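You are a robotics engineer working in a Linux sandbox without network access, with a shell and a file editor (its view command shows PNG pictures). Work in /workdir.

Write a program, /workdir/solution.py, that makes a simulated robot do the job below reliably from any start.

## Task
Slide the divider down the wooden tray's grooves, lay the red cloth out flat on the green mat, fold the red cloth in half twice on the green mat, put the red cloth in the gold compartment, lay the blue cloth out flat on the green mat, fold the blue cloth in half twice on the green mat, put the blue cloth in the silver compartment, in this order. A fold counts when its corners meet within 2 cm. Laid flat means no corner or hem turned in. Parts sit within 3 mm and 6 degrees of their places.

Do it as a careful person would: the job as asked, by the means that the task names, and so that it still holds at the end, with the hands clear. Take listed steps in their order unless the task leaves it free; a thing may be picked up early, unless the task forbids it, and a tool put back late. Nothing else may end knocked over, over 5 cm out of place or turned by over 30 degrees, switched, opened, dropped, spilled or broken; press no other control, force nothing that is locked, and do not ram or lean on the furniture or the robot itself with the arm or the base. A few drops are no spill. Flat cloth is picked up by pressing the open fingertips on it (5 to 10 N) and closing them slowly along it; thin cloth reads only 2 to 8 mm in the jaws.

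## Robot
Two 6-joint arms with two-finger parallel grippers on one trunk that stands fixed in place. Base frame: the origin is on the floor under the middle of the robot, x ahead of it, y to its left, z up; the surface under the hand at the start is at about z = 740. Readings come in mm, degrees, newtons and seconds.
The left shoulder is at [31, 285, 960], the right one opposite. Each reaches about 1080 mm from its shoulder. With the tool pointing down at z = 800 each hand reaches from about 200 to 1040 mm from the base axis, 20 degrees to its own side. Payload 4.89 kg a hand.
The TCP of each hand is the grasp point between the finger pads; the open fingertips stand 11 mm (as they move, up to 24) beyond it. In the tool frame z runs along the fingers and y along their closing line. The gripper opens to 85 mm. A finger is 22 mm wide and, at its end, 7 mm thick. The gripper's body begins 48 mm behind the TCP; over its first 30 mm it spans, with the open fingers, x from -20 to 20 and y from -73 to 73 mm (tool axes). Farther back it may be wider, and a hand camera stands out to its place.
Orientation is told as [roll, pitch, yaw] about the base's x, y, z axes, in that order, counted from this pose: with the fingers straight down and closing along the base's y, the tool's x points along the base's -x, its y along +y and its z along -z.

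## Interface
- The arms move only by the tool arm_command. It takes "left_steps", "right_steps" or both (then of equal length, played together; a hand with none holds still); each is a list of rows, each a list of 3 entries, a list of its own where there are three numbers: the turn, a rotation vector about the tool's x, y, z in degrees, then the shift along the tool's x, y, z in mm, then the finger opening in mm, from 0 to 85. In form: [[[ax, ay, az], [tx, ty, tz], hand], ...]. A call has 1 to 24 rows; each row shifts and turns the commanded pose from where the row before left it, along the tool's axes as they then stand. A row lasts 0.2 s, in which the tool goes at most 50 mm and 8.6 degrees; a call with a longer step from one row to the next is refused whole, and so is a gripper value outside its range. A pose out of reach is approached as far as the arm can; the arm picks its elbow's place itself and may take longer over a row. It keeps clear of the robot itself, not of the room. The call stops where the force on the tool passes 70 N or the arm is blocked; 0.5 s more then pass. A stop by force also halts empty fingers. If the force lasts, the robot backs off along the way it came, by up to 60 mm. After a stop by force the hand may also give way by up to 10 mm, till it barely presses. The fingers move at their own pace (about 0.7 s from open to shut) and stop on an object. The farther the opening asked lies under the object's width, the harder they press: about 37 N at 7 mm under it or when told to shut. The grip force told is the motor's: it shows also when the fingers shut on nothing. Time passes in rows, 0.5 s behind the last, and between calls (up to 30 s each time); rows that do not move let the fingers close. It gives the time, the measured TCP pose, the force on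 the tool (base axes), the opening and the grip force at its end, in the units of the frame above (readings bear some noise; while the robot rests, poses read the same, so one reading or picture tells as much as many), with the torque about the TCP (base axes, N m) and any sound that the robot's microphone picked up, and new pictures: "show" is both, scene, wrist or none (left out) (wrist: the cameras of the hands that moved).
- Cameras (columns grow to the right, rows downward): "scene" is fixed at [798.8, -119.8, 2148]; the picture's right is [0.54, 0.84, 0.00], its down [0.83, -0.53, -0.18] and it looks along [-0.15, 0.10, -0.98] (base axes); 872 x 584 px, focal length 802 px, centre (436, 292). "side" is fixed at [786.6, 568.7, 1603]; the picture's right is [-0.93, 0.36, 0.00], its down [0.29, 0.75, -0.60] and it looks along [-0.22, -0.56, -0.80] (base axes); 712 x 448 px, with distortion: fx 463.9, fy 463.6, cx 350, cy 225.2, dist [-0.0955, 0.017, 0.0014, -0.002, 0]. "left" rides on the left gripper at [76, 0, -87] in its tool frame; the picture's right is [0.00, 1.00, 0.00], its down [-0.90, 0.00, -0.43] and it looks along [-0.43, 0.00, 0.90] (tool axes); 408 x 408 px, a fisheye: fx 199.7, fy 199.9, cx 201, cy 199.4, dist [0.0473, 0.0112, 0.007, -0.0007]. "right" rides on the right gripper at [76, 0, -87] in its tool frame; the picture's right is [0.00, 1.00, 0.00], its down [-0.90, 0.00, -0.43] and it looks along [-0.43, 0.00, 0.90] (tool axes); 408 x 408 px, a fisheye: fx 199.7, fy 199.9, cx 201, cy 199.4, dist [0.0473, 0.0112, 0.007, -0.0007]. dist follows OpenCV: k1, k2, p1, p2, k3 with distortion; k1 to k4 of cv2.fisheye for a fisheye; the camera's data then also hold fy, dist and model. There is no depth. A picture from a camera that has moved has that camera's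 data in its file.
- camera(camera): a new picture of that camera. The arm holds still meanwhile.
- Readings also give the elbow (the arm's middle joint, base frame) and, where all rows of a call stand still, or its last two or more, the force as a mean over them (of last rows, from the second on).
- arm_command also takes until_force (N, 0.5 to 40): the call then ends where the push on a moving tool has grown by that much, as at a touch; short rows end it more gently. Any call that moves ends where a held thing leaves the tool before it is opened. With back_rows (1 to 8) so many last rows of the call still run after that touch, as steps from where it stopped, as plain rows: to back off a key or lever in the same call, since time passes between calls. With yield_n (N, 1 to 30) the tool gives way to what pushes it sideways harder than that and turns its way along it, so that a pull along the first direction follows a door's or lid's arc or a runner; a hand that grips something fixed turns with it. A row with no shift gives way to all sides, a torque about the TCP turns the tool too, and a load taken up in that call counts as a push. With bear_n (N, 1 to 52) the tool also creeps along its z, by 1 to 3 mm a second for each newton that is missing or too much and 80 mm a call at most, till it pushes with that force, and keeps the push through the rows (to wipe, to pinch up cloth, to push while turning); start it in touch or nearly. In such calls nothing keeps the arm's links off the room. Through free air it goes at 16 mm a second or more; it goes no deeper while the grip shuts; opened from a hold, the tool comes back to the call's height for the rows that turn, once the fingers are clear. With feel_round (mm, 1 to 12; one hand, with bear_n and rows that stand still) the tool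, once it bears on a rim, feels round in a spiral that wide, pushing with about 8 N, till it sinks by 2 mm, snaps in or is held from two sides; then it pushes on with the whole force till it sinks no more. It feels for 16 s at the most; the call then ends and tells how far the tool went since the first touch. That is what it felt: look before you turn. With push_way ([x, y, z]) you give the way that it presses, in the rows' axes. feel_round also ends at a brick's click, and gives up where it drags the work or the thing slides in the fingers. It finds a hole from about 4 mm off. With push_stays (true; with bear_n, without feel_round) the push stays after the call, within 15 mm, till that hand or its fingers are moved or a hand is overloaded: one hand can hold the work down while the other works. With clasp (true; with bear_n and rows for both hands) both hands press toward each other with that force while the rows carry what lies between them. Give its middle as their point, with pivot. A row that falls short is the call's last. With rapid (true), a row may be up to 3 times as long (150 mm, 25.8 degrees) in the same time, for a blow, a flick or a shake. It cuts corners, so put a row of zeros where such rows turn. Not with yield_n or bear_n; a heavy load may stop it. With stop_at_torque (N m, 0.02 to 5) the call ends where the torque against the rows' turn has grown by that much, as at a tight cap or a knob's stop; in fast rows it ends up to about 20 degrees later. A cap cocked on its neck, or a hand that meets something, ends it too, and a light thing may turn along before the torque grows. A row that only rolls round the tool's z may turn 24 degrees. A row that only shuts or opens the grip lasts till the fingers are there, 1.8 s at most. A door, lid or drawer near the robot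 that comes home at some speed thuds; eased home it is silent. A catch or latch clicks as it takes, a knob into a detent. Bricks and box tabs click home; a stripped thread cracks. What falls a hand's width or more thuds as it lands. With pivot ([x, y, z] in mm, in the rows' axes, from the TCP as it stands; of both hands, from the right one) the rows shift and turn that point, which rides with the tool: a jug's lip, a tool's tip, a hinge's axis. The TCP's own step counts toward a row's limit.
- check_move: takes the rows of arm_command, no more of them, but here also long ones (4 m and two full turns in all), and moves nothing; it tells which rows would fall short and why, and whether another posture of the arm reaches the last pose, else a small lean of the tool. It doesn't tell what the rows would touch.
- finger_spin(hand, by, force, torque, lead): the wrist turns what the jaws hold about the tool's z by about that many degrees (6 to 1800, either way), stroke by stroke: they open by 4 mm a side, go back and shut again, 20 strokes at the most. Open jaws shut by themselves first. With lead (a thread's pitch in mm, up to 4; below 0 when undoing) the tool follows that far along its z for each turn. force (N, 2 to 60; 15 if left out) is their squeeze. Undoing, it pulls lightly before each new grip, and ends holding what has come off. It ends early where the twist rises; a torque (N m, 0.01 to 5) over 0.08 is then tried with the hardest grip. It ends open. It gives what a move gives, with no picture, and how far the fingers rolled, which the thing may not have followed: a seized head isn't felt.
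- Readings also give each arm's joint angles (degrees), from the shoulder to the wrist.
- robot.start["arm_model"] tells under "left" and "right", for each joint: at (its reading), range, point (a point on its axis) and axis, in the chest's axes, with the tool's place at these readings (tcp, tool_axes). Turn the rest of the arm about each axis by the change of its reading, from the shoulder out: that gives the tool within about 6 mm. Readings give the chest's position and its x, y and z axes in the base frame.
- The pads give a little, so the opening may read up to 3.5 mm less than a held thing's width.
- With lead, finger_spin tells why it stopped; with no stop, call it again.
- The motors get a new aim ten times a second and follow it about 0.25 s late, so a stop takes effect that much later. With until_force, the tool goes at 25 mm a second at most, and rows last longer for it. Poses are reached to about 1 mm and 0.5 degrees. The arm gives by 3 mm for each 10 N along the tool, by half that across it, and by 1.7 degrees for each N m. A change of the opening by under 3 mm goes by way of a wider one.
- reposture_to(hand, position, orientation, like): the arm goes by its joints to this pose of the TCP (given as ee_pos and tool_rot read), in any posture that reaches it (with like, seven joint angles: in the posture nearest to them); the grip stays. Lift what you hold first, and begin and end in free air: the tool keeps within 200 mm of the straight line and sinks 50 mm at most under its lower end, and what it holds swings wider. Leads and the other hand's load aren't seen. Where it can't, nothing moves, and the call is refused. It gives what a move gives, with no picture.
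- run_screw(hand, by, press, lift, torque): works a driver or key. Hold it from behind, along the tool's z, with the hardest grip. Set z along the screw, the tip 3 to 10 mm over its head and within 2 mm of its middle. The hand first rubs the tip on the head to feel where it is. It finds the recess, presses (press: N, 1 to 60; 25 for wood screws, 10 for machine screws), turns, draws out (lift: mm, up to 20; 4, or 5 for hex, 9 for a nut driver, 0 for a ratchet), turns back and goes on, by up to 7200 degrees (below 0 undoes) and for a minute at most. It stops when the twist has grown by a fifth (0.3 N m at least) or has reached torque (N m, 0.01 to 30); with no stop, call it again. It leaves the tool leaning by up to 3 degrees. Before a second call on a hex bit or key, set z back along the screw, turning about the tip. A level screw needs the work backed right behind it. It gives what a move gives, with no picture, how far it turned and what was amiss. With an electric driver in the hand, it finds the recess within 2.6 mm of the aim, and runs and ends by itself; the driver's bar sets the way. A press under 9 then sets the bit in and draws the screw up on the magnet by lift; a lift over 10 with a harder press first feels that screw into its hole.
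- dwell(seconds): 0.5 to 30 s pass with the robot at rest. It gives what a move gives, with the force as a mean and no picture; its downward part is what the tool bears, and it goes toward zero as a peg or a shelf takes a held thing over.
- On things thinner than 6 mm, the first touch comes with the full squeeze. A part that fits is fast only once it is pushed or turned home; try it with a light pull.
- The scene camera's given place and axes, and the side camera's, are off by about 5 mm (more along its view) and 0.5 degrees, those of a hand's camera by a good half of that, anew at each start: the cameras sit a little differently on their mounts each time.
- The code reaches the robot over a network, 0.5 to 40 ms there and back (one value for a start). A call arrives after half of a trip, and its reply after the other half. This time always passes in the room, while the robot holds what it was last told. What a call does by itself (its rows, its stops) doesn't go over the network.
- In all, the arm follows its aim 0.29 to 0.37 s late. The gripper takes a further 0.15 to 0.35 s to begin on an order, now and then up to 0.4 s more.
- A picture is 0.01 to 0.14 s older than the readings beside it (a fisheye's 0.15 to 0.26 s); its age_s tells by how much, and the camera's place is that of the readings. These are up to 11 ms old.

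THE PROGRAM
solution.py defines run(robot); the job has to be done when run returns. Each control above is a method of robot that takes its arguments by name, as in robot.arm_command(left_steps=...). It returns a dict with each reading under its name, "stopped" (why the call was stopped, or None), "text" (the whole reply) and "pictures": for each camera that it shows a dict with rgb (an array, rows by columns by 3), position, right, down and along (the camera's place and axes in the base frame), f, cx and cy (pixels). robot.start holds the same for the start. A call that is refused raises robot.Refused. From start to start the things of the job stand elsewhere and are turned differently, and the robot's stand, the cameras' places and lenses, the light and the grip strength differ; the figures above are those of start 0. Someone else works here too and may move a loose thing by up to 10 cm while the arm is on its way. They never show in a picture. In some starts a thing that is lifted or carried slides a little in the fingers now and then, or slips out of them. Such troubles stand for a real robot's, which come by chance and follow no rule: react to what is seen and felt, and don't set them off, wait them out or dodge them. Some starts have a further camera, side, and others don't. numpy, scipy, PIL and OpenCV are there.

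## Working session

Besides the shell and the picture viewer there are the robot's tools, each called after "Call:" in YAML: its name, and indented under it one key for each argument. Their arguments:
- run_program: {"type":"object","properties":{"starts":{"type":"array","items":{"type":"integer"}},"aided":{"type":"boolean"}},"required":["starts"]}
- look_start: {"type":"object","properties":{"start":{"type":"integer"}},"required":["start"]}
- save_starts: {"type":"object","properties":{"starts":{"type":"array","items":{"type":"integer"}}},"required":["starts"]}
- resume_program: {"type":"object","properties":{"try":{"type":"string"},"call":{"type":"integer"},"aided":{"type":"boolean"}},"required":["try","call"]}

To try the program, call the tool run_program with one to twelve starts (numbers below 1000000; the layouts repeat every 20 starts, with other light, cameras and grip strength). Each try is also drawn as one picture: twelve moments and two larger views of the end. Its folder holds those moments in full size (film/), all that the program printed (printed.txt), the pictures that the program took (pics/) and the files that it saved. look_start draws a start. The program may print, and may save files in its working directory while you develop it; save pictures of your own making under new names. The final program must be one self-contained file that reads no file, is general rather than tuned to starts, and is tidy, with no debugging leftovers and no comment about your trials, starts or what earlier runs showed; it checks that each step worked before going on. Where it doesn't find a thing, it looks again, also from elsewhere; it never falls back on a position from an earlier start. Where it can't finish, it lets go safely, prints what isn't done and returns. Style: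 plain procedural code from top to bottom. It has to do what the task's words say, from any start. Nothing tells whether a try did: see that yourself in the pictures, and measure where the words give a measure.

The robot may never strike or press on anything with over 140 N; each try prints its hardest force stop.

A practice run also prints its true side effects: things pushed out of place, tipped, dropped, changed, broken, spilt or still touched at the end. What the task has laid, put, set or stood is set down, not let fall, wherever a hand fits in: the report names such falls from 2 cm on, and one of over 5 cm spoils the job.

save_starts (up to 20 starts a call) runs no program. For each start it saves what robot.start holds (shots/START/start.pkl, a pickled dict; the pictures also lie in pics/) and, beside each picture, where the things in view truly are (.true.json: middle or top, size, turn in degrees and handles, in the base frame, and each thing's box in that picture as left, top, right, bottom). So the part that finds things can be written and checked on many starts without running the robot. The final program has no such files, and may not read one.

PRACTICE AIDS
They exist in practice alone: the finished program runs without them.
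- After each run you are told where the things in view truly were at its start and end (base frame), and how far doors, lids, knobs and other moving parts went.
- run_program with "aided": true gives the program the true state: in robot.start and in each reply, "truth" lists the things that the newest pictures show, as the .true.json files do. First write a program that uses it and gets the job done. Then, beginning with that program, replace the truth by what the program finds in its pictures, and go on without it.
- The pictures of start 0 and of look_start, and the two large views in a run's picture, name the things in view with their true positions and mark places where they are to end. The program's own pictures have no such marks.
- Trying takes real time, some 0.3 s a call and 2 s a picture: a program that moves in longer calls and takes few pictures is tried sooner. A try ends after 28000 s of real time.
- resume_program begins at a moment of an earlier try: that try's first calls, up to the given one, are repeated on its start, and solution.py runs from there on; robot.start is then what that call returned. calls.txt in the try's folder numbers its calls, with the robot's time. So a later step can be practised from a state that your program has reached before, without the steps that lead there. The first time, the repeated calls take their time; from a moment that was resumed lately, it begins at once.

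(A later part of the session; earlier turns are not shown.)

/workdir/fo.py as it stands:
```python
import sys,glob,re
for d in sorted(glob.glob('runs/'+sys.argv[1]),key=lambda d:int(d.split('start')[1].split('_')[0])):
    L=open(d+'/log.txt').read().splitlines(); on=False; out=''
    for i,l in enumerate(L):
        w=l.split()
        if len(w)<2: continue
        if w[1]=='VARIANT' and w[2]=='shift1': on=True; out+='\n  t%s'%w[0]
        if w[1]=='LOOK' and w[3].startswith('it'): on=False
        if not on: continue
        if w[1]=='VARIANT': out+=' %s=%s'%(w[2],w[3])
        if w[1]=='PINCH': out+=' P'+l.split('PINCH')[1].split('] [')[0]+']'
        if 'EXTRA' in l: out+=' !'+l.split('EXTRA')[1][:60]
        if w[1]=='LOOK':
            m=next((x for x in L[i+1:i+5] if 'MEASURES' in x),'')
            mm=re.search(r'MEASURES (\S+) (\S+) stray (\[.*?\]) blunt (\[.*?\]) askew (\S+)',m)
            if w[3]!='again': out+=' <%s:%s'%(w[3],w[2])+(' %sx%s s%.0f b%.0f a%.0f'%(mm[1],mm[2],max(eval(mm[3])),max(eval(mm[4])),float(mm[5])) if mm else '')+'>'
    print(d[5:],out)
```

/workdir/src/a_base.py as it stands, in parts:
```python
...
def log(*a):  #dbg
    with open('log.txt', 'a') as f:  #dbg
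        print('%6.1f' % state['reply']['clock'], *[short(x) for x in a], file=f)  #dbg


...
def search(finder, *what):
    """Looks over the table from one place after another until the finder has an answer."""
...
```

```bash
cd /workdir; cat src/a_base.py; cat src/dbg.py; cat src/z_run.py; cat src/e13.py; cat src/e15.py; cat build.sh
```

```text
import re

import cv2
import numpy as np
from scipy.ndimage import gaussian_filter, gaussian_filter1d
from scipy.spatial.transform import Rotation
import time, pickle, traceback  #dbg

HANDS = ('left', 'right')
SIDE = {'left': 1, 'right': -1}
FINGERS_DOWN = np.diag([-1.0, 1.0, -1.0])
TIP = 25.0                      # fingertips beyond the TCP, fingers nearly shut
HALF_FINGER = 11.0
CAMERA_PLACE = np.array([76.0, 0.0, -87.0])
CAMERA_TILT = 25.5
TABLE = 740.0                   # until it has been felt
AHEAD = np.array([650.0, 0.0])

state = {}


def log(*a):  #dbg
    with open('log.txt', 'a') as f:  #dbg
        print('%6.1f' % state['reply']['clock'], *[short(x) for x in a], file=f)  #dbg


# ---------------------------------------------------------------- geometry

def unit(v):
    return np.asarray(v, float) / np.linalg.norm(v)


def across(v):
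    return np.array([-v[1], v[0]])


def at(xy, z):
    return np.array([xy[0], xy[1], z], float)


def heading(degrees):
    return np.array([np.cos(np.radians(degrees)), np.sin(np.radians(degrees))])


def angle_of(v):
    return np.degrees(np.arctan2(v[1], v[0]))


def wrap(degrees, period=360.0, middle=0.0):
    return (degrees - middle + period / 2) % period - period / 2 + middle


def distance(a, b):
    return float(np.linalg.norm(np.asarray(a) - np.asarray(b)))


def tilted(axis, degrees):
    """Turn about a level axis."""
    return Rotation.from_rotvec(np.radians(degrees) * at(axis, 0)).as_matrix()


def yawed(degrees):
    return Rotation.from_euler('z', degrees, degrees=True).as_matrix()


def turned(v, degrees):
    return yawed(degrees)[:2, :2] @ v


def down(yaw):
    """Tool axes with the fingers pointing down."""
    return yawed(yaw) @ FINGERS_DOWN


def fit_line(points):
    """A point, the direction and the largest deviation of the best line."""
    middle = points.mean(0)
    way = np.linalg.svd(points - middle, full_matrices=False)[2][0]
    if way @ (points[-1] - points[0]) < 0:
        way = -way
    return middle, way, np.abs((points - middle) @ across(way)).max()


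def crossing(a, b):
    return a[0] + np.linalg.solve(np.c_[a[1], -b[1]], b[0] - a[0])[0] * a[1]


def area(outline):
    x, y = outline.T
    return 0.5 * np.sum(x * np.roll(y, -1) - y * np.roll(x, -1))


def bounding_box(points):
    """Middle, direction of the long sides, length and width."""
    middle, (a, b), turn = cv2.minAreaRect(points.astype(np.float32))
    return np.array(middle), heading(turn if a >= b else turn + 90), max(a, b), min(a, b)


# ---------------------------------------------------------------- moving

def measured(hand):
    reply = state['reply']
    turn = Rotation.from_euler('xyz', reply[hand + '_tool_rot'], degrees=True).as_matrix()
    return np.array(reply[hand + '_ee_pos'], float), turn @ FINGERS_DOWN


def place_of(hand):
    return state['aim'][hand][0]


def axes_of(hand):
    return state['aim'][hand][1]


def opening_of(hand):
    return state['reply'][hand + '_opening']


def fill_in(hand, way):
    """A waypoint is (place, axes, opening); None keeps the value before it."""
    last = (*state['aim'][hand], state['grip'][hand])
    full = [last]
    for point in way:
        last = tuple(old if new is None else new for old, new in zip(last, point))
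        full.append(last)
    return full


def rows_needed(a, b, step):
    turn = np.degrees(Rotation.from_matrix(a[1].T @ b[1]).magnitude())
    return max(1, int(np.ceil(max(distance(a[0], b[0]) / step, turn / 8.4))))


def rows_between(a, b, count):
    axes = a[1]
    turn = Rotation.from_matrix(axes.T @ b[1]).as_rotvec() / count
    shift = (np.asarray(b[0], float) - a[0]) / count
    rows = []
    for _ in range(count):
        rows.append([np.degrees(turn).tolist(), (axes.T @ shift).tolist(), float(b[2])])
        axes = axes @ Rotation.from_rotvec(turn).as_matrix()
    return rows


def move(ways, step=48.0, rest=0, **options):
    """Takes the hands together through their waypoints and returns why it stopped, or None."""
    full = {h: fill_in(h, list(way) + [(None, None, None)] * rest) for h, way in ways.items()}
    rows, legs = {h: [] for h in ways}, []
    for leg in range(len(next(iter(full.values()))) - 1):
        count = max(rows_needed(way[leg], way[leg + 1], step) for way in full.values())
        legs += [leg] * count
        for h, way in full.items():
            rows[h] += rows_between(way[leg], way[leg + 1], count)
    t0 = time.time()  #dbg
    for first in range(0, len(legs), 24):
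        reply = state['reply'] = state['robot'].arm_command(
            **{h + '_steps': r[first:first + 24] for h, r in rows.items()}, **options)
        if reply['stopped'] or 'out of reach' in reply['text']:
            break
    if reply.get('truth'): state['truth'] = reply['truth']  #dbg
    extra = [l for l in reply['text'].splitlines() if not l.startswith(('left_', 'right_', 'chest', 'clock', 'left joints', 'right joints'))]  #dbg
    log('move', len(legs), 'real %.0f' % (time.time() - t0), *['| %s e%s p%s r%s f%s o%s g%s' % (h[0], np.round(measured(h)[0] - full[h][-1][0]).astype(int).tolist(), np.round(reply[h + '_ee_pos'], 1).tolist(), np.round(reply[h + '_tool_rot']).astype(int).tolist(), np.round(reply[h + '_wrist_force']).astype(int).tolist(), reply[h + '_opening'], round(reply[h + '_gripper_force'])) for h in ways], *(['EXTRA'] + extra if extra else []))  #dbg
    row = re.search(r'stopped in row (\d+)', reply['text'])
    leg = legs[min(first + int(row.group(1)), len(legs)) - 1] if row else legs[-1]
    for h, way in full.items():
        place, axes, state['grip'][h] = way[leg + 1]
        if reply['stopped'] or 'out of reach' in reply['text']:
            place, axes = measured(h)
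        state['aim'][h] = (np.asarray(place, float), axes)
    if 'bear_n' in options:
        state['aim'] = {h: (measured(h)[0], axes_of(h)) for h in HANDS}
    if reply['stopped'] and 'left the tool' in reply['text']:
        move({h: way[leg + 1:] for h, way in full.items()}, step, **options)
        return 'slipped'
    return reply['stopped'] or ('out of reach' if 'out of reach' in reply['text'] else None)


def settle(ways, **options):
    """A move through free air, after which the poses are counted from the measured ones."""
    stopped = move(ways, rest=1, **options)
    state['aim'].update({h: measured(h) for h in ways})
    return stopped


def shifted(hand, xy=(0, 0), z=0.0, opening=None):
    return place_of(hand) + at(xy, z), None, opening


def parked(hand):
    return [520.0, 420.0 * SIDE[hand], 1000.0], down(-45 * SIDE[hand]), None


def other(hand):
    return 'right' if hand == 'left' else 'left'


def let_go():
    """Sets down whatever the hands hold, opens them and takes them clear."""
    holding = [h for h in HANDS if state['grip'][h] == 0 and opening_of(h) > 0.8]
    if holding:
        move({h: [(at(place_of(h), state['z'] + TIP + 15), None, None)] for h in holding}, step=5, until_force=5)
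        move({h: [(None, None, 20)] for h in holding}, rest=1)
    move({h: [(at(place_of(h), max(place_of(h)[2], state['z'] + 130)), None, None)] for h in HANDS})
    move({h: [(None, None, 85), (None, None, 85), parked(h)] for h in HANDS})


# ---------------------------------------------------------------- pictures

def project(picture, points):
    d = np.asarray(points, float) - picture['position']
    x, y, z = d @ picture['right'], d @ picture['down'], d @ picture['along']
    if picture.get('model') == 'fisheye':
        r = np.maximum(np.hypot(x, y), 1e-9)
        t = np.arctan2(r, z)
        k = picture['dist']
        scale = t * (1 + k[0] * t**2 + k[1] * t**4 + k[2] * t**6 + k[3] * t**8) / r
    else:
        scale = 1 / z
    u = picture['cx'] + picture['f'] * x * scale
    v = picture['cy'] + picture.get('fy', picture['f']) * y * scale
    return np.stack([u, v], -1)


def sample(picture, points):
    """The picture's colours at a grid of points in the base frame."""
    uv = project(picture, points).astype(np.float32)
    return cv2.remap(picture['rgb'], uv[..., 0], uv[..., 1], cv2.INTER_CUBIC).astype(np.float32)


def plane_view(picture, middle, way, along, aside, height):
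    """A level plane this high over the mat, with rows along way and columns across it."""
    xy = middle + along[:, None, None] * way + aside[None, :, None] * across(way)
    return sample(picture, np.dstack([xy, np.full(xy.shape[:2], state['z'] + height)]))


def top_view(picture, middle, half, height):
    """1 mm a pixel, rows along x and columns along y."""
    steps = np.arange(-half, half + 1.0)
    return plane_view(picture, middle, heading(0), steps, steps, height)


def outlines(mask, middle, least):
    """Outlines of the patches in a top view, anticlockwise in steps of 1 mm."""
    mask = cv2.morphologyEx(mask.astype(np.uint8), cv2.MORPH_OPEN, np.ones((3, 3), np.uint8))
    found = []
    for contour in cv2.findContours(mask, cv2.RETR_EXTERNAL, cv2.CHAIN_APPROX_NONE)[0]:
        if cv2.contourArea(contour) < least:
            continue
        points = contour[:, 0, ::-1] - len(mask) // 2 + np.asarray(middle, float)
        points = gaussian_filter1d(points if area(points) > 0 else points[::-1], 1.2, axis=0, mode='wrap')
        points = np.vstack([points, points[:1]])
        run = np.r_[0, np.cumsum(np.linalg.norm(np.diff(points, axis=0), axis=1))]
        steps = np.arange(0, run[-1])
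        found.append(np.c_[np.interp(steps, run, points[:, 0]), np.interp(steps, run, points[:, 1])])
    return found


def coloured(picture, view, colour):
    """Where a view shows this colour."""
    r, g, b = cv2.split(cv2.GaussianBlur(view, (0, 0), 0.8) * picture['balance'])
    total = r + g + b + 25
    if colour == 'red':
        return (r - np.maximum(g, b) > 0.13 * total) & (g - b < 0.25 * (r - g))
    if colour == 'blue':
        return (b - g > 0.035 * total) & (b - r > 0.11 * total)
    if colour == 'dark wood':
        return (r - b > 0.05 * total) & (g - b > 0.11 * (r - b)) & (g - b < 0.41 * (r - b))
    if colour == 'green':
        return (g - b > 0.015 * total) & (g - r > 0.07 * total)
    return (r - b > np.maximum(0.06 * total, 11)) & (g - b > 0.25 * (r - g)) & (r - g > 0.015 * total)


def tool_frame(picture):
    sin, cos = np.sin(np.radians(CAMERA_TILT)), np.cos(np.radians(CAMERA_TILT))
    x = -cos * picture['down'] - sin * picture['along']
    z = -sin * picture['down'] + cos * picture['along']
    axes = np.column_stack([x, picture['right'], z])
    return picture['position'] - axes @ CAMERA_PLACE, axes


def white_balance(picture):
    """Gains that turn the pale parts of a wide view grey."""
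    pixels = picture['rgb'].reshape(-1, 3).astype(np.float32)
    bright = pixels.max(1)
    pale = pixels[(bright > 80) & (bright < 250) & (bright - pixels.min(1) < 0.22 * bright)]
    white = np.median(pale, 0) if len(pale) > 500 else np.ones(3)
    return (white.mean() / white).astype(np.float32)


def snap(camera):
    reply = state['robot'].camera(camera=camera)
    if reply.get('truth'): state['truth'] = reply['truth']  #dbg
    picture = dict(reply['pictures'][camera])
    for key in ('position', 'right', 'down', 'along'):
        picture[key] = np.array(picture[key], float)
    if camera not in state['balance'] or picture['position'][2] > state['z'] + 260:
        state['balance'][camera] = white_balance(picture)
    picture['balance'] = state['balance'][camera]
    if camera in state['mount']:
        picture['position'] += tool_frame(picture)[1] @ state['mount'][camera]
    return picture


def view_from(hand, xy, height, yaw=0.0):
    move({hand: [(at(xy, state['z'] + height), down(yaw), 85)], other(hand): [parked(other(hand))]}, rest=2)
    return snap(hand)


def search(finder, *what):
    """Looks over the table from one place after another until the finder has an answer."""
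    for hand, y in (('left', 0), ('right', -200), ('left', 250), ('scene', 0)):
        if hand == 'scene':
            move({h: [parked(h)] for h in HANDS})
        picture = snap(hand) if hand == 'scene' else view_from(hand, AHEAD + [45, y], 350)
        found = finder(picture, *what)
        save(picture, 'search_' + finder.__name__)  #dbg
        log('SEARCH', finder.__name__, hand, y, found if found is None or len(found) < 5 else found.mean(0))  #dbg
        if found is not None:
            return found
    return None


def mount_error(picture):
    """How far a hand camera sits off its given place, judged by where it sees the open fingertips."""
    place, axes = tool_frame(picture)
    steps = np.arange(-12, 12.1, 0.2)
    normals, offsets = [], []
    for sign in (1, -1):
        tip = np.array([9.1, sign * 46.0, 9.6])
        y, z = np.meshgrid(tip[1] + steps, tip[2] + steps)
        grey = sample(picture, place + np.stack([np.full_like(y, tip[0]), y, z], -1) @ axes.T)[..., 1]
        finger, ground = np.percentile(grey[:30], 15), np.median(grey[-10:])
        dark = grey < 0.4 * finger + 0.6 * ground
        wide = np.nonzero(dark.sum(1) > 17)[0]
        if ground < finger + 25 or not len(wide) or not 20 < wide.max() < len(steps) - 12:
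            return None
        seen = tip + [0, steps[dark[wide.max() - 8]].mean(), steps[wide.max()]]
        ray = unit(seen - CAMERA_PLACE)
        normals.append(np.eye(3) - np.outer(ray, ray))
        offsets.append(normals[-1] @ (tip - CAMERA_PLACE))
    error = np.linalg.lstsq(np.vstack(normals), np.concatenate(offsets), rcond=None)[0]
    return error if np.linalg.norm(error) < 10 else None


def calibrate(hand):
    """Holds the open fingers over the plain mat to find the hand camera's true place."""
    for yaw in (-45, -90, 0):
        error = mount_error(view_from(hand, state['mat'], 110, yaw * SIDE[hand]))
        log('MOUNT', hand, error)  #dbg
        if error is not None:
            state['mount'][hand] = error
            return


def begin(robot):
    state.update(robot=robot, reply=robot.start, z=TABLE, mount={}, balance={}, dice=np.random.default_rng(0))
    state['aim'] = {h: measured(h) for h in HANDS}
    state['grip'] = {h: 85.0 for h in HANDS}
    state['truth'] = robot.start.get('truth') or []  #dbg


IDS = {(530.2, 182.0): 0, (530.0, 182.6): 1, (558.9, 203.3): 2, (680.9, 247.4): 3, (683.3, 234.6): 4, (526.0, 194.1): 5, (579.3, 181.5): 6, (397.5, 591.0): 7, (559.1, 234.7): 8, (583.7, 130.8): 9, (514.0, 223.3): 10, (542.5, 141.5): 11}  #dbg
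def which(robot):  #dbg
    p = robot.start['left_ee_pos']  #dbg
    return IDS[min(IDS, key=lambda k: abs(k[0] - p[0]) + abs(k[1] - p[1]))]  #dbg
def truth(name):  #dbg
    return next((t for t in state['truth'] if t['name'] == name), None)  #dbg
def keep(picture, xy, colour, outline, tag, marks=()):  #dbg
    n = state['n'] = state.get('n', 0) + 1  #dbg
    t = truth(colour + ' cloth')  #dbg
    pickle.dump(dict(pic=picture, xy=xy, colour=colour, truth=t, tag=tag), open('v%02d.pkl' % n, 'wb'))  #dbg
    im = top_view(picture, xy, 280, 2)[:, :, ::-1].astype(np.uint8).copy()  #dbg
    for q in marks:  #dbg
        cv2.circle(im, tuple(int(v) for v in (q - xy + 280)[::-1]), 6, (0, 255, 255), 1)  #dbg
    cv2.putText(im, '%s %s' % (tag, '%.0f' % (t['top_z'] - 741) if t else ''), (100, 92), 0, 1.0, (0, 255, 255), 2)  #dbg
    cv2.imwrite('v%02d.png' % n, im)  #dbg
    log('LOOK', n, tag, *(['area', area(outline), 'box', np.array(bounding_box(outline)[2:]), 'mid', bounding_box(outline)[0]] if outline is not None else []), *(['top', t['top_z']] if t else []))  #dbg
def film(hands, tag):  #dbg
    for h in hands:  #dbg
        pic = snap(h)  #dbg
        im = cv2.resize(pic['rgb'][140:270, 136:266, ::-1], (200, 200), interpolation=cv2.INTER_CUBIC)  #dbg
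        im = (255 * (im / 255.0) ** 0.7).astype(np.uint8)  #dbg
        cv2.putText(im, '%s %s %.1f' % (h[0], tag, opening_of(h)), (2, 12), 0, 0.45, (0, 255, 255), 1)  #dbg
        n = state['c'] = state.get('c', 0) + 1  #dbg
        cv2.imwrite('c%02d_%s_%s.png' % (n, tag, h), im)  #dbg
def short(x):  #dbg
    if isinstance(x, (tuple, list)): return [short(y) for y in x]  #dbg
    return np.round(x, 3 if np.abs(x).max() <= 1 else 1).tolist() if isinstance(x, (np.ndarray, float, np.floating)) else x  #dbg
def save(picture, tag):  #dbg
    n = state['s'] = state.get('s', 0) + 1  #dbg
    pickle.dump(dict(pic=picture, z=state['z'], truth=state['truth']), open('s%02d_%s.pkl' % (n, tag), 'wb'))  #dbg
def variant(name, *choices):  #dbg
    if 'rng' not in state: state['rng'] = np.random.default_rng(int(abs(sum(state['robot'].start['left_ee_pos']) + sum(state['robot'].start['right_ee_pos'])) * 1000))  #dbg
    c = choices[state['rng'].integers(len(choices))]  #dbg
    log('VARIANT', name, c)  #dbg
    return c  #dbg
def budget():  #dbg
    if state['reply']['clock'] > BUDGET: raise RuntimeError('budget')  #dbg
BUDGET = 700  #dbg
def closeup(xy, direction, lean, height, tag, off=22):  #dbg
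    axes = tilted(across(heading(direction)), lean) @ down(direction - 180)  #dbg
    pose = tip_pose(xy + heading(direction) * off, height, axes, 85)  #dbg
    move({'left': [(pose[0] + [0, 0, 25], axes, 85), pose], 'right': [parked('right')] * 2}, rest=2)  #dbg
    n = state['q'] = state.get('q', 0) + 1  #dbg
    pickle.dump(dict(pic=snap('left'), xy=xy, direction=direction, lean=lean, look=state['n'], z=state['z']), open('q%03d_%s.pkl' % (n, tag), 'wb'))  #dbg
    move({'left': [shifted('left', z=30)]})  #dbg


def get_ready():
    """Finds the mat and the tray, and checks the hand cameras."""
    state['mat'] = search(mat_in)
    if state['mat'] is None:
        return False
    for hand in ('right', 'left'):
        calibrate(hand)
    feel_mat()
    return locate_tray()


def run(robot):
    begin(robot)
    steps = [('finding the mat and the tray', get_ready, ()),
             ('sliding the divider down its grooves', fit_divider, ()),
             ('folding the red cloth and putting it in the gold compartment', pack, ('red', -1)),
             ('folding the blue cloth and putting it in the silver compartment', pack, ('blue', 1))]
    try:
        while steps and steps[0][1](*steps[0][2]):
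            steps.pop(0)
    except robot.Refused as refusal:
        print('The robot refused a move:', refusal)
    except Exception:  #dbg
        log(traceback.format_exc())  #dbg
    let_go()
    for name, _, _ in steps:
        print('Not done:', name)


def get_ready():
    """Finds the mat and the tray, and checks the hand cameras."""
    state['mat'] = search(mat_in)
    if state['mat'] is None:
        return False
    for hand in ('right', 'left'):
        calibrate(hand)
    feel_mat()
    return locate_tray()


def run(robot):
    begin(robot)
    steps = [('finding the mat and the tray', get_ready, ()),
             ('folding the red cloth and putting it in the gold compartment', pack, ('red', -1)),
             ('folding the blue cloth and putting it in the silver compartment', pack, ('blue', 1))]
    try:
        while steps and steps[0][1](*steps[0][2]):
            steps.pop(0)
    except robot.Refused as refusal:
        print('The robot refused a move:', refusal)
    except Exception:  #dbg
        log(traceback.format_exc())  #dbg
    let_go()
    for name, _, _ in steps:
        print('Not done:', name)


def get_ready():
    """Finds the mat and the tray, and checks the hand cameras."""
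    state['mat'] = search(mat_in)
    if state['mat'] is None:
        return False
    for hand in ('right', 'left'):
        calibrate(hand)
    feel_mat()
    return locate_tray()


def run(robot):
    begin(robot)
    steps = [('finding the mat and the tray', get_ready, ()),
             ('sliding the divider down its grooves', lambda: fit_divider() or True, ()),
             ('folding the red cloth and putting it in the gold compartment', pack, ('red', -1)),
             ('folding the blue cloth and putting it in the silver compartment', pack, ('blue', 1))]
    try:
        while steps and steps[0][1](*steps[0][2]):
            steps.pop(0)
    except robot.Refused as refusal:
        print('The robot refused a move:', refusal)
    except Exception:  #dbg
        log(traceback.format_exc())  #dbg
    let_go()
    for name, _, _ in steps:
        print('Not done:', name)
#!/bin/bash
cd /workdir/src && cat a_base.py dbg.py "$@" > ../solution.py && python3 -m py_compile ../solution.py && echo built
```

```bash
cd /workdir; sed -n 320,368p src/b_cloth.py; cat lw.py; cat lv.py; python3 fo.py '023_*'
```

```text
def best_grip(outline, corners):
    """Where one hand should take the cloth, and the way into the cloth from there."""
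    middle = outline.mean(0)
    grips = [(c['tip'] + c['into'] * (30 + 10 * min(misses_near(c['tip']), 3)), c['into'],
              c['doubt'] - distance(c['tip'], middle) / 60 + 2 * misses_near(c['tip'])) for c in corners]
    grips += [(point + unit(middle - point) * 28, unit(middle - point), 6 + 2 * misses_near(point))
              for point in outline[::25]]
    return min(grips, key=lambda grip: grip[2] + 0.3 * roughness(grip[0]) + 5 * max(0, 50 - room_at(grip[0]))
               + 6 * (distance(grip[0], state['dropped']) < 70) + state['dice'].uniform(0, state['tries'] / 2))[:2]


def shake_out(outline, xy, into):
    """Hangs the cloth from one point, shakes it and draws it out across the mat, that point first."""
    hand, misses = hand_for(xy), misses_near(xy)
    log('SHAKE', xy, roughness(xy))  #dbg
    yaw = wrap(angle_of(into) + 90 * (1 + misses % 2), 180, -30 * SIDE[hand])
    opening = PINCH + 4 + (8 * min(misses, 3) if room_at(xy) > 70 else 0)
    if room_at(xy) > 70:
        xy = foothold(outline, xy, heading(yaw + 90), opening)
    move({hand: [tip_pose(xy, 140, down(yaw), opening)], other(hand): [parked(other(hand))]})
    if not pinch({hand: (xy, down(yaw))}, opening):
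        return iron_out([hand], opening)
    turns = {course: wrap(course + 180 - angle_of(into)) for course in (45, -45, -135 * SIDE[hand])}
    course = min(turns, key=lambda course: abs(yaw + turns[course] + 30 * SIDE[hand]) + abs(course))
    way, turn = heading(course), turns[course]
    high, start, end = state['mat'] - way * 90, state['mat'] - way * 165, state['mat'] + way * 140
    axes = down(yaw + turn)
    move({hand: [tip_pose(xy, 140, down(yaw)), tip_pose((xy + high) / 2, 320, down(yaw + turn / 2)),
                 tip_pose(high, 370, axes)]})
    if holds([hand]):
        move({hand: [shifted(hand, z=40), shifted(hand, z=-30)] * 2 + [shifted(hand)]}, step=150, rapid=True)
    move({hand: [tip_pose(start, 320, axes), tip_pose(end - way * 30, 60, axes), tip_pose(end + way * 22, 42, axes)]},
         step=40, rest=1)
    move({hand: [tip_pose(end - way * 16, 6, axes)]}, step=12)
    iron_out([hand], opening + 16, way * (1 - misses % 2))
    state.update(missed=[], dropped=end, led=np.zeros(2))


def best_hem(outline, corners):
    """The most promising piece of hem for two hands: its ends, the left one first, and the way into the cloth."""
    best, best_score = None, 0
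    for corner in corners:
        for k in (0, 1):
            ends = [(corner['ends'][k], None)]
            ends += [(c['tip'], c) for c in corners if c is not corner and c['doubt'] < 2.5
                     and (c['index'] - corner['index']) * (2 * k - 1) % len(outline) < 1.2 * CLOTH]
            for end, second in ends:
                length = distance(end, corner['tip'])
                if corner['doubt'] > 1.5 + 3 * (coverage(outline) > 0.7) or not 105 < length < 1.05 * CLOTH:
import sys,glob,pickle,cv2,numpy as np,re
# lw.py size cols half tagregex globs : raw crops round the fingertips
size,cols,half=int(sys.argv[1]),int(sys.argv[2]),int(sys.argv[3]); ims=[]
for g in sys.argv[5:]:
  for d in sorted(glob.glob('runs/'+g),key=lambda d:int(d.split('start')[1].split('_')[0])):
    for f in sorted(glob.glob(d+'/s*.pkl')):
        if not re.search(sys.argv[4],f.split('/')[-1]): continue
        im=pickle.load(open(f,'rb'))['pic']['rgb'][205-half:205+half*2//3,201-half:201+half,::-1]
        im=cv2.resize((255*(im/255.)**0.65).astype(np.uint8),(size,size*5//6),interpolation=cv2.INTER_CUBIC)
        cv2.putText(im,d[6:8]+'.'+d.split('start')[1]+' '+f.split('/')[-1][:-4],(2,14),0,0.5,(0,255,255),1)
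        ims.append(im)
while len(ims)%cols: ims.append(ims[0]*0)
cv2.imwrite('pics/a.png',np.vstack([np.hstack(ims[i:i+cols]) for i in range(0,len(ims),cols)]))
import sys,pickle,cv2,numpy as np,glob,re
exec(open('solution.py').read().split('def get_ready')[0])
# lv.py size cols tag globs : rectified views of s*_tag pictures round the left fingertips
size,cols=int(sys.argv[1]),int(sys.argv[2]); ims=[]
for g in sys.argv[4:]:
  for r in sorted(glob.glob('runs/'+g),key=lambda d:int(d.split('start')[1].split('_')[0])):
    for f in sorted(glob.glob(r+'/s*_%s*.pkl'%sys.argv[3])):
        d=pickle.load(open(f,'rb')); pic=d['pic']; state['z']=d['z']
        p,R=tool_frame(pic); tip=(p+R[:,2]*TIP)[:2]; way=unit(R[:2,0])
        im=plane_view(pic,tip,-way,np.linspace(-40,130,size*17//30)[::-1],np.linspace(-150,150,size),2)
        im=(255*(np.clip(im,0,255)/255.)**0.7)[:,:,::-1].astype(np.uint8).copy()
        cv2.putText(im,'%s.%s %s'%(r[6:8],r.split('start')[1],f.split('/')[-1][:-4]),(2,14),0,0.5,(0,255,255),1); ims.append(im)
while len(ims)%cols: ims.append(ims[0]*0)
cv2.imwrite('pics/a.png',np.vstack([np.hstack(ims[i:i+cols]) for i in range(0,len(ims),cols)]))
023_start0 
  t128.3 shift1=3 P [1.7, 2.2] <once:8 125.9x255.3 s3 b5 a2> drag=70 P [2.0, 1.9] <after:9 130.8x136.6 s19 b14 a16> P [2.2]
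  t683.2 shift1=3 P [1.8, 2.0] <once:33 125.4x255.1 s2 b4 a1> drag=70 P [2.8, 2.0] <after:34 127.9x130.5 s2 b4 a8> opening3=34 P [2.9, 2.3] <stowed:36 125.0x128.8 s5 b6 a5>
023_start1 
  t146.7 shift1=3 P [1.9, 1.8] <once:7 124.1x255.2 s4 b5 a0> drag=70 P [2.0, 2.2] <after:8 136.4x144.7 s23 b19 a30> P [1.2]
023_start2 
  t143.8 shift1=3 P [2.2, 1.9] <once:7 124.1x257.9 s8 b9 a4> drag=70 P [3.0, 4.0] <after:8 128.3x130.6 s4 b7 a8> opening3=34 P [2.7, 3.8] <stowed:10 124.5x129.7 s5 b5 a9>
023_start3 
  t106.8 shift1=3 P [1.7, 2.1] <once:6 127.7x258.9 s8 b10 a1> drag=70 P [2.6, 2.1] <after:7 127.6x137.8 s6 b9 a2> opening3=34 P [2.2, 2.9] <stowed:9 129.3x133.5 s7 b8 a3>
  t520.9 shift1=3 P [1.6, 1.8] <once:27 127.0x258.3 s3 b6 a2> drag=70 P [1.8, 7.9] <after:28 139.0x147.0 s22 b25 a37> P [1.7]
  t699.4 shift1=3 P [1.8, 1.7] <once:36 127.3x258.8 s3 b5 a3> drag=70 P [2.0, 1.9] <after:37 136.6x137.1 s13 b14 a17> P [1.1]
023_start4 
  t405.7 shift1=3 P [2.1, 2.1] <once:23 125.0x256.4 s2 b5 a1> drag=70 P [2.2, 2.5] <after:24 131.1x132.3 s10 b11 a15> P [3.2]
023_start5 
  t113.7 shift1=3 P [1.9, 2.0] <once:6 126.8x256.8 s11 b12 a3> drag=45 P [8.6, 1.8] <after:7 134.3x134.7 s14 b22 a8> P [1.9]
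023_start6 
  t232.1 shift1=3 P [1.7, 1.6] <once:14 123.2x257.1 s3 b4 a2> drag=45 P [3.0, 1.9] <after:15 127.8x132.9 s3 b6 a2> opening3=34 P [3.5, 2.1] <stowed:17 125.6x136.6 s10 b9 a2>
  t602.9 shift1=3 P [1.3, 1.4] <once:32 126.5x257.9 s3 b3 a6> drag=45 P [1.8, 2.1] <after:33 134.8x138.1 s19 b15 a20> P [2.0]
023_start7 
  t141.0 shift1=3 P [2.0, 2.2] <once:7 123.9x254.5 s2 b4 a4> drag=70 P [2.3, 2.2] <after:8 126.4x128.9 s3 b5 a1> opening3=34 P [4.1, 2.2] <stowed:10 126.5x129.7 s10 b12 a2>
  t475.0 shift1=3 P [2.2, 1.9] <once:24 129.0x257.4 s3 b4 a2> drag=70 P [2.8, 2.0] <after:25 130.5x132.4 s4 b4 a2> opening3=34 P [2.9, 5.7] <stowed:27 126.2x127.9 s7 b7 a6>
023_start8 
  t199.5 shift1=3 P [2.1, 1.9] <once:12 127.4x255.0 s6 b9 a5> drag=70 P [2.9, 2.3] <after:13 125.1x133.7 s3 b6 a3> opening3=34 P [2.8, 3.2] <stowed:15 123.4x133.6 s8 b9 a9>
  t508.8 shift1=3 P [1.7, 1.9] <once:28 128.2x255.8 s4 b7 a4> drag=45 P [2.8, 2.3] <after:29 131.6x135.1 s6 b8 a0> opening3=34 P [3.6, 2.6] <stowed:31 122.6x128.8 s5 b6 a0>
023_start9 
  t229.0 shift1=3 P [2.3, 1.9] <once:11 123.4x255.1 s3 b4 a3> drag=45 P [1.8, 1.6] <after:12 147.7x165.1 s16 b34 a96> P [0.1]
023_start10 
  t150.9 shift1=3 P [1.9, 1.7] <once:9 125.1x259.4 s7 b8 a4> P [1.9, 1.6]
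  t220.4 shift1=3 P [2.0, 1.9] <once:12 121.1x258.4 s6 b7 a5> drag=45 P [2.3, 1.4] <after:13 124.6x133.4 s6 b9 a11> opening3=34 P [2.5, 6.3] <stowed:15 123.8x128.1 s9 b11 a12>
023_start11 
  t285.0 shift1=3 P [1.8, 1.7] <once:16 127.1x260.0 s8 b11 a9> P [1.3, 0.0] P [2.0]
```

```bash
cd /workdir; python3 lw.py 300 6 55 'lifted' '023_*'; ls runs | tail -14
```

```text
021_start9
022_start0
023_start0
023_start1
023_start10
023_start11
023_start2
023_start3
023_start4
023_start5
023_start6
023_start7
023_start8
023_start9
```

View /workdir/pics/a.png

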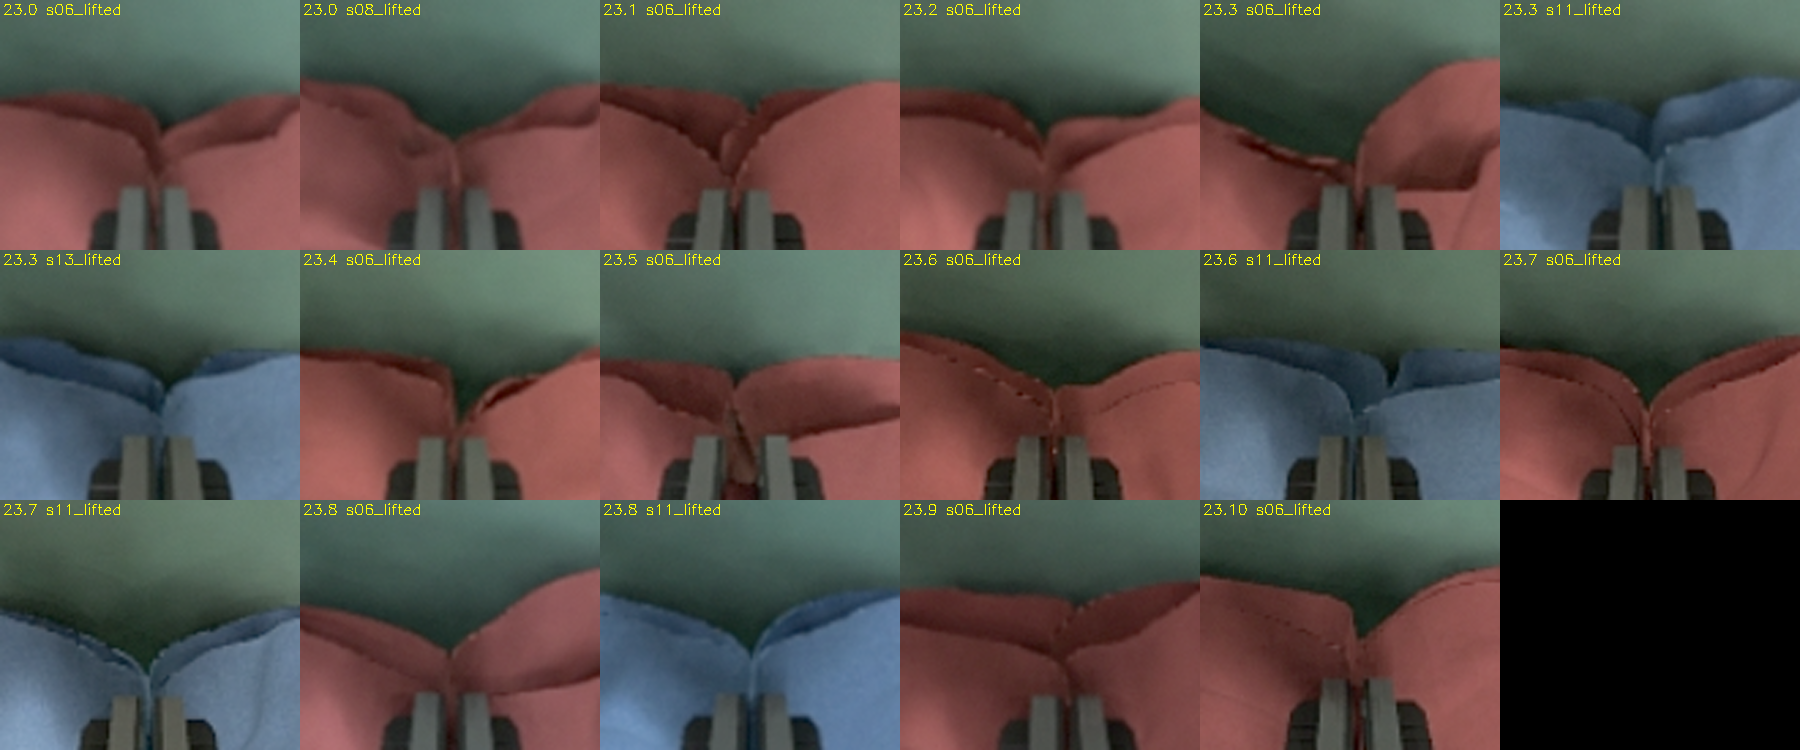

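```bash
cd /workdir; cat fo.py; python3 fo.py '01[0-9]_*' '02[0-2]_*' | grep -E 'after|start' | sed -E 's/opening3.*//; s/shift1=/sh/' | cut -c1-230 | awk '/start/{s=$1;next}{print s, $0}' | sed -E 's/_start/./; s/ +t[0-9.]+//' | head -150
```

```text
import sys,glob,re
for d in sorted(glob.glob('runs/'+sys.argv[1]),key=lambda d:int(d.split('start')[1].split('_')[0])):
    L=open(d+'/log.txt').read().splitlines(); on=False; out=''
    for i,l in enumerate(L):
        w=l.split()
        if len(w)<2: continue
        if w[1]=='VARIANT' and w[2]=='shift1': on=True; out+='\n  t%s'%w[0]
        if w[1]=='LOOK' and w[3].startswith('it'): on=False
        if not on: continue
        if w[1]=='VARIANT': out+=' %s=%s'%(w[2],w[3])
        if w[1]=='PINCH': out+=' P'+l.split('PINCH')[1].split('] [')[0]+']'
        if 'EXTRA' in l: out+=' !'+l.split('EXTRA')[1][:60]
        if w[1]=='LOOK':
            m=next((x for x in L[i+1:i+5] if 'MEASURES' in x),'')
            mm=re.search(r'MEASURES (\S+) (\S+) stray (\[.*?\]) blunt (\[.*?\]) askew (\S+)',m)
            if w[3]!='again': out+=' <%s:%s'%(w[3],w[2])+(' %sx%s s%.0f b%.0f a%.0f'%(mm[1],mm[2],max(eval(mm[3])),max(eval(mm[4])),float(mm[5])) if mm else '')+'>'
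    print(d[5:],out)
019.0 sh0 P [1.8, 2.3] <once:13 125.6x253.2 s2 b5 a6> opening2=42 inset=-2 P [1.8, 1.2] <after:14 146.9x152.5 s21 b34 a87> P [1.9]
019.0 sh2 P [2.0, 1.8] <once:22 124.0x256.3 s3 b4 a2> opening2=42 inset=0 P [5.2, 2.4] <after:23 123.6x133.4 s2 b3 a4> 
016.0 sh8 last=12 P [1.7, 1.8] <once:10 126.4x257.4 s6 b9 a6> opening2=42 lean=30 inset=3 last=5.5 P [2.5, 2.4] <after:11 125.7x135.1 s8 b10 a6> 
019.1 sh0 P [2.0, 2.1] <once:7 124.6x257.2 s2 b4 a1> opening2=36 inset=0 P [1.7, 2.9] <after:8 131.6x141.8 s14 b15 a18> 
019.2 sh2 P [2.0, 1.9] <once:18 124.6x254.6 s2 b3 a2> opening2=42 inset=-2 P [10.1, 2.3] <after:19 131.9x138.4 s18 b12 a17> P [1.5]
016.3 sh5 last=5.5 P [8.4, 1.8] <once:8 128.3x255.2 s4 b6 a6> opening2=42 lean=30 inset=3 last=5.5 P [2.0, 2.2] <after:9 128.6x136.4 s5 b7 a1> 
019.3 sh0 P [1.8, 1.7] <once:16 125.1x257.6 s2 b5 a2> opening2=42 inset=-2 P [2.2, 1.9] <after:17 127.0x132.3 s6 b7 a0> 
016.4 sh5 last=12 P [1.9, 2.0] <once:12 128.5x257.0 s7 b8 a1> opening2=42 lean=30 inset=0 last=12 P [2.5, 2.2] <after:13 129.4x130.5 s8 b8 a0> 
019.4 sh2 P [2.0, 1.8] <once:20 123.0x255.2 s2 b4 a1> opening2=42 inset=-2 P [1.1, 2.5] ! stopped in row 10 (left hand): the held thing left the tool <after:21 121.1x132.9 s10 b12 a10> 
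016.6 sh8 last=5.5 P [6.6, 1.6] <once:8 126.5x260.4 s8 b10 a4> opening2=42 lean=30 inset=0 last=12 P [3.1, 2.1] <after:9 128.1x130.6 s6 b7 a4> 
016.6 sh5 last=12 P [1.5, 1.5] <once:21 127.1x255.7 s2 b3 a1> opening2=42 lean=20 inset=3 last=12 P [8.8, 1.7] <after:22 144.6x154.4 s19 b34 a61>
019.6 sh0 P [1.5, 1.7] <once:10 123.8x254.1 s4 b5 a1> opening2=42 inset=-2 P [1.7, 2.1] <after:11 124.7x141.5 s12 b13 a8> 
016.7 sh8 last=5.5 P [1.9, 2.1] <once:8 136.1x254.4 s3 b2 a5> opening2=34 lean=30 inset=3 last=12 P [1.7, 2.3] <after:9 127.5x140.4 s3 b6 a1> 
016.8 sh5 last=12 P [2.2, 1.8] <once:7 125.0x256.1 s3 b5 a1> opening2=42 lean=20 inset=0 last=12 P [6.3, 2.5] <after:8 125.0x133.5 s6 b7 a3> 
016.8 sh8 last=5.5 P [2.1, 2.0] <once:18 137.1x258.0 s5 b7 a1> opening2=42 lean=20 inset=3 last=5.5 P [2.1, 2.1] <after:19 131.6x143.7 s6 b8 a7> 
019.8 sh2 P [1.9, 2.0] <once:10 124.2x254.3 s2 b4 a4> opening2=42 inset=0 P [1.4, 1.6] <after:11 132.9x143.1 s21 b24 a43> P [0.2]
019.9 sh2 P [2.1, 2.0] <once:10 124.6x254.4 s2 b5 a3> opening2=36 inset=0 P [2.9, 2.5] <after:11 126.4x129.6 s2 b5 a7> 
016.9 sh5 last=12 P [8.9, 1.7] <once:7 125.3x258.2 s5 b8 a1> opening2=34 lean=30 inset=3 last=5.5 P [1.6, 2.6] <after:8 133.9x142.5 s17 b18 a11>
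019.10 sh0 P [2.2, 1.9] <once:10 124.6x255.1 s3 b5 a0> opening2=42 inset=-2 P [6.9, 1.9] <after:11 124.2x135.5 s12 b11 a16> 
019.11 sh0 P [1.9, 2.0] <once:12 126.5x253.7 s3 b6 a2> opening2=42 inset=-2 P [1.7, 2.4] <after:13 126.0x127.8 s12 b12 a20> 
```

```bash
cd /workdir; ls runs | sed 's/_.*//' | uniq -c | tr '\n' ' '; echo; for r in 008 009 010 011 012 013 014 015 017 018 020 021 022; do for d in runs/${r}_*; do [ -f $d/log.txt ] && python3 - $d <<'E'
import sys,re
L=open(sys.argv[1]+'/log.txt').read().splitlines()
for i,l in enumerate(L):
    w=l.split()
    if len(w)>3 and w[1]=='LOOK' and w[3]=='after':
        j=i-1; out=[]
        while j>0 and 'LOOK' not in L[j]:
            x=L[j].split()
            if len(x)>3 and x[1]=='VARIANT': out.append('%s=%s'%(x[2],''.join(x[3:])))
            if len(x)>3 and x[1]=='PINCH': out.append('P'+L[j].split('PINCH')[1].split('] [')[0]+']')
            j-=1
        m=next((x for x in L[i+1:i+5] if 'MEASURES' in x),'')
        mm=re.search(r'MEASURES (\S+) (\S+) stray (\[.*?\]) blunt (\[.*?\]) askew (\S+)',m)
        m0=next((x for x in L[j+1:j+4] if 'MEASURES' in x),''); w0=m0.split()[2] if m0 else ''
        print(sys.argv[1][6:].replace('_start','.'),'w',w0,' '.join(out[::-1]),('%sx%s s%.0f b%.0f a%.0f'%(mm[1],mm[2],max(eval(mm[3])),max(eval(mm[4])),float(mm[5])) if mm else ' '.join(w[4:9])))
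E
done; done
```

```text
      1 002       4 003       3 004       8 005       1 006       1 007       9 008      12 009      12 010       3 011      12 012      12 013      12 014      12 015      12 016       3 017       4 018      12 019      12 020      12 021       1 022      12 023 
15.0 w 123.8 opening2=32 over=6 P [8.1, 1.3] 66.7x247.0 s99 b0 a29
15.1 w 125.2 opening2=24 over=6 P [1.6, 0.0] 124.5x255.0 s3 b6 a10
15.1 w 124.5 opening2=24 over=6 P [1.5, 1.5] 126.1x142.5 s13 b6 a2
15.1 w 125.5 opening2=24 over=0 P [1.7, 5.9] 72.2x247.3 s99 b0 a28
15.10 w 124.2 opening2=24 over=6 P [1.3, 1.7] 128.3x138.3 s16 b16 a5
15.10 w 124.2 opening2=32 over=0 P [3.5, 2.0] 130.5x136.5 s8 b10 a0
15.13 w 119.1 opening2=24 over=0 P [1.7, 0.3] 122.5x248.6 s5 b10 a6
15.13 w 122.5 opening2=32 over=6 P [2.3, 2.7] 127.3x128.4 s4 b7 a1
15.2 w 122.5 opening2=32 over=0 P [6.4, 2.3] 127.4x136.8 s3 b6 a3
15.3 w 124.7 opening2=24 over=6 P [3.0, 2.0] 128.9x133.5 s11 b12 a4
15.3 w 127.1 opening2=32 over=0 P [2.2, 1.9] 128.6x129.4 s2 b4 a0
15.4 w 123.5 opening2=24 over=0 P [1.7, 0.1] 123.0x241.9 s10 b10 a9
15.4 w 123.0 opening2=24 over=6 P [1.7, 1.6] 126.4x148.0 s14 b14 a4
15.7 w 125.1 opening2=24 over=6 P [3.4, 0.0] 125.1x254.2 s2 b4 a3
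15.7 w 125.1 opening2=24 over=0 P [1.7, 0.2] 125.3x252.3 s2 b5 a7
15.7 w 125.3 opening2=32 over=6 P [2.1, 4.0] 125.2x135.7 s2 b2 a4
15.8 w 123.1 opening2=24 over=6 P [0.1, 2.4] 124.2x248.7 s2 b5 a2
15.8 w 124.2 opening2=32 over=0 P [2.5, 0.1] 123.4x244.8 s4 b6 a10
15.8 w 123.4 opening2=24 over=6 P [2.1, 0.0] 123.8x234.6 s6 b7 a5
15.9 w 126.8 opening2=32 over=6 P [2.5, 0.9] 135.9x188.9 s8 b10 a83
20.10 w 123.6 opening2=36 inset=3 P [2.4, 2.5] 125.6x129.6 s2 b2 a4
20.10 w 126.5 opening2=36 inset=3 P [1.5, 2.1] 134.5x139.6 s16 b16 a15
20.11 w 125.0 opening2=42 inset=3 P [9.2, 2.4] 134.8x136.6 s11 b15 a25
20.2 w 125.8 opening2=36 inset=3 P [1.9, 2.6] 131.4x141.5 s13 b14 a17
20.2 w 125.5 opening2=36 inset=1 P [1.4, 2.3] 133.8x138.1 s12 b14 a17
20.3 w 124.5 opening2=42 inset=3 P [2.9, 2.4] 125.6x133.0 s3 b6 a2
20.3 w 127.6 opening2=42 inset=3 P [2.3, 1.5] 128.7x134.0 s9 b10 a8
20.4 w 124.3 opening2=42 inset=3 P [2.2, 1.6] 152.2x168.5 s24 b39 a94
20.5 w 122.3 opening2=42 inset=3 P [2.7, 0.4] 121.5x246.5 s2 b7 a1
20.5 w 121.5 opening2=36 inset=3 P [1.6, 1.5] 148.1x160.2 s16 b41 a100
20.6 w 125.7 opening2=42 inset=3 P [1.9, 1.9] 130.7x133.5 s9 b13 a3
20.7 w 124.6 opening2=36 inset=1 P [1.7, 2.2] 132.7x140.5 s13 b10 a12
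20.7 w 125.4 opening2=42 inset=1 P [1.7, 2.3] 129.7x135.4 s11 b12 a11
20.7 w 124.6 opening2=42 inset=1 P [1.4, 2.4] 130.8x136.4 s10 b11 a28
20.8 w 124.2 opening2=36 inset=1 P [2.5, 2.4] 125.5x129.0 s1 b3 a2
20.8 w 127.1 opening2=42 inset=1 P [2.2, 1.7] 127.5x134.9 s6 b11 a7
20.9 w 125.0 opening2=42 inset=3 P [2.5, 2.3] 125.7x129.6 s3 b3 a11
20.9 w 128.3 opening2=36 inset=3 P [1.8, 2.1] 129.8x134.2 s2 b4 a4
21.1 w 124.7 opening2=64 inset=24 lift=0 P [3.2, 2.8] 125.9x129.5 s3 b5 a5
21.1 w 125.4 opening2=46 inset=24 lift=25 P [2.3] P [2.7] 123.5x143.0 s10 b11 a1
21.1 w 126.9 opening2=46 inset=24 lift=25 P [2.2] P [8.4] 119.6x165.2 s19 b23 a18
21.10 w 125.8 opening2=46 inset=16 lift=0 P [2.4, 2.1] 124.6x130.4 s13 b14 a1
21.10 w 123.1 opening2=46 inset=24 lift=25 P [2.3] P [2.5] 123.2x140.0 s8 b10 a4
21.11 w 125.1 opening2=46 inset=24 lift=0 P [3.2, 2.6] 126.5x130.6 s5 b7 a3
21.11 w 124.7 opening2=64 inset=16 lift=25 P [2.9] P [7.1] 127.0x131.7 s5 b4 a3
21.2 w 125.3 opening2=64 inset=24 lift=25 P [3.4] P [3.2] 129.6x136.2 s8 b9 a10
21.2 w 127.2 opening2=64 inset=16 lift=25 P [7.7] P [3.4] 135.9x136.2 s13 b14 a3
21.3 w 125.7 opening2=46 inset=24 lift=0 P [7.9, 2.5] 135.3x144.8 s19 b23 a25
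21.5 w 124.9 opening2=46 inset=16 lift=0 P [2.4, 2.3] 123.8x142.3 s11 b12 a5
21.5 w 123.5 opening2=64 inset=24 lift=25 P [2.2] P [9.3] 128.4x143.0 s12 b13 a11
21.6 w 123.0 opening2=46 inset=24 lift=0 P [7.6, 1.8] 128.6x128.6 s5 b8 a1
21.6 w 125.6 opening2=46 inset=24 lift=25 P [2.0] P [8.7] 129.0x143.0 s13 b17 a29
21.7 w 124.1 opening2=64 inset=24 lift=0 P [2.3, 2.7] 128.8x134.1 s11 b13 a1
```

```bash
cd /workdir; python3 lw.py 300 6 55 'pinched' '023_*'; for s in 0 1 2 3 4 6 7 8; do python3 - runs/023_start$s <<'E'
import sys,re
L=open(sys.argv[1]+'/log.txt').read().splitlines()
for i,l in enumerate(L):
    if 'VARIANT drag' in l:
        out=[]
        for x in L[i+1:i+16]:
            if 'LOOK' in x: break
            m=re.findall(r' o([\d.-]+) g(\d+)',x)
            if len(m)==2 and float(m[0][0])<12: out.append('%s/%s'%(m[0][0],m[0][1]))
        print(sys.argv[1][-7:],out)
E
done
```

```text
_start0 ['2.0/23', '2.0/23', '2.0/23', '2.0/23', '2.0/22']
_start0 ['2.8/37', '2.8/37', '2.8/37', '2.8/37']
_start1 ['2.0/21', '2.0/21', '2.0/20', '2.0/22', '2.0/21']
_start2 ['3.7/3', '3.7/3', '3.0/21', '3.1/21', '3.1/21']
_start3 ['2.6/41', '2.6/41', '2.6/41', '2.6/41']
_start3 ['1.8/41', '1.8/40', '1.8/41', '1.8/41', '1.8/41']
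_start3 ['2.0/41', '2.0/41', '2.0/41', '2.0/41', '2.0/41']
_start4 ['2.2/33', '2.2/33', '2.2/33', '2.2/33']
_start6 ['3.0/12', '3.0/11', '4.7/1', '3.0/43', '3.0/43', '3.0/43', '2.5/42']
_start6 ['1.8/43', '1.8/43', '1.8/43', '1.5/43']
_start7 ['2.3/29', '2.3/29', '2.3/30', '2.3/28', '2.3/28']
_start7 ['2.8/31', '2.8/31', '2.8/30', '2.8/30']
_start8 ['2.9/14', '2.9/15', '2.9/15', '2.9/15']
_start8 ['2.8/30', '2.8/30', '2.8/30', '2.8/30']
```

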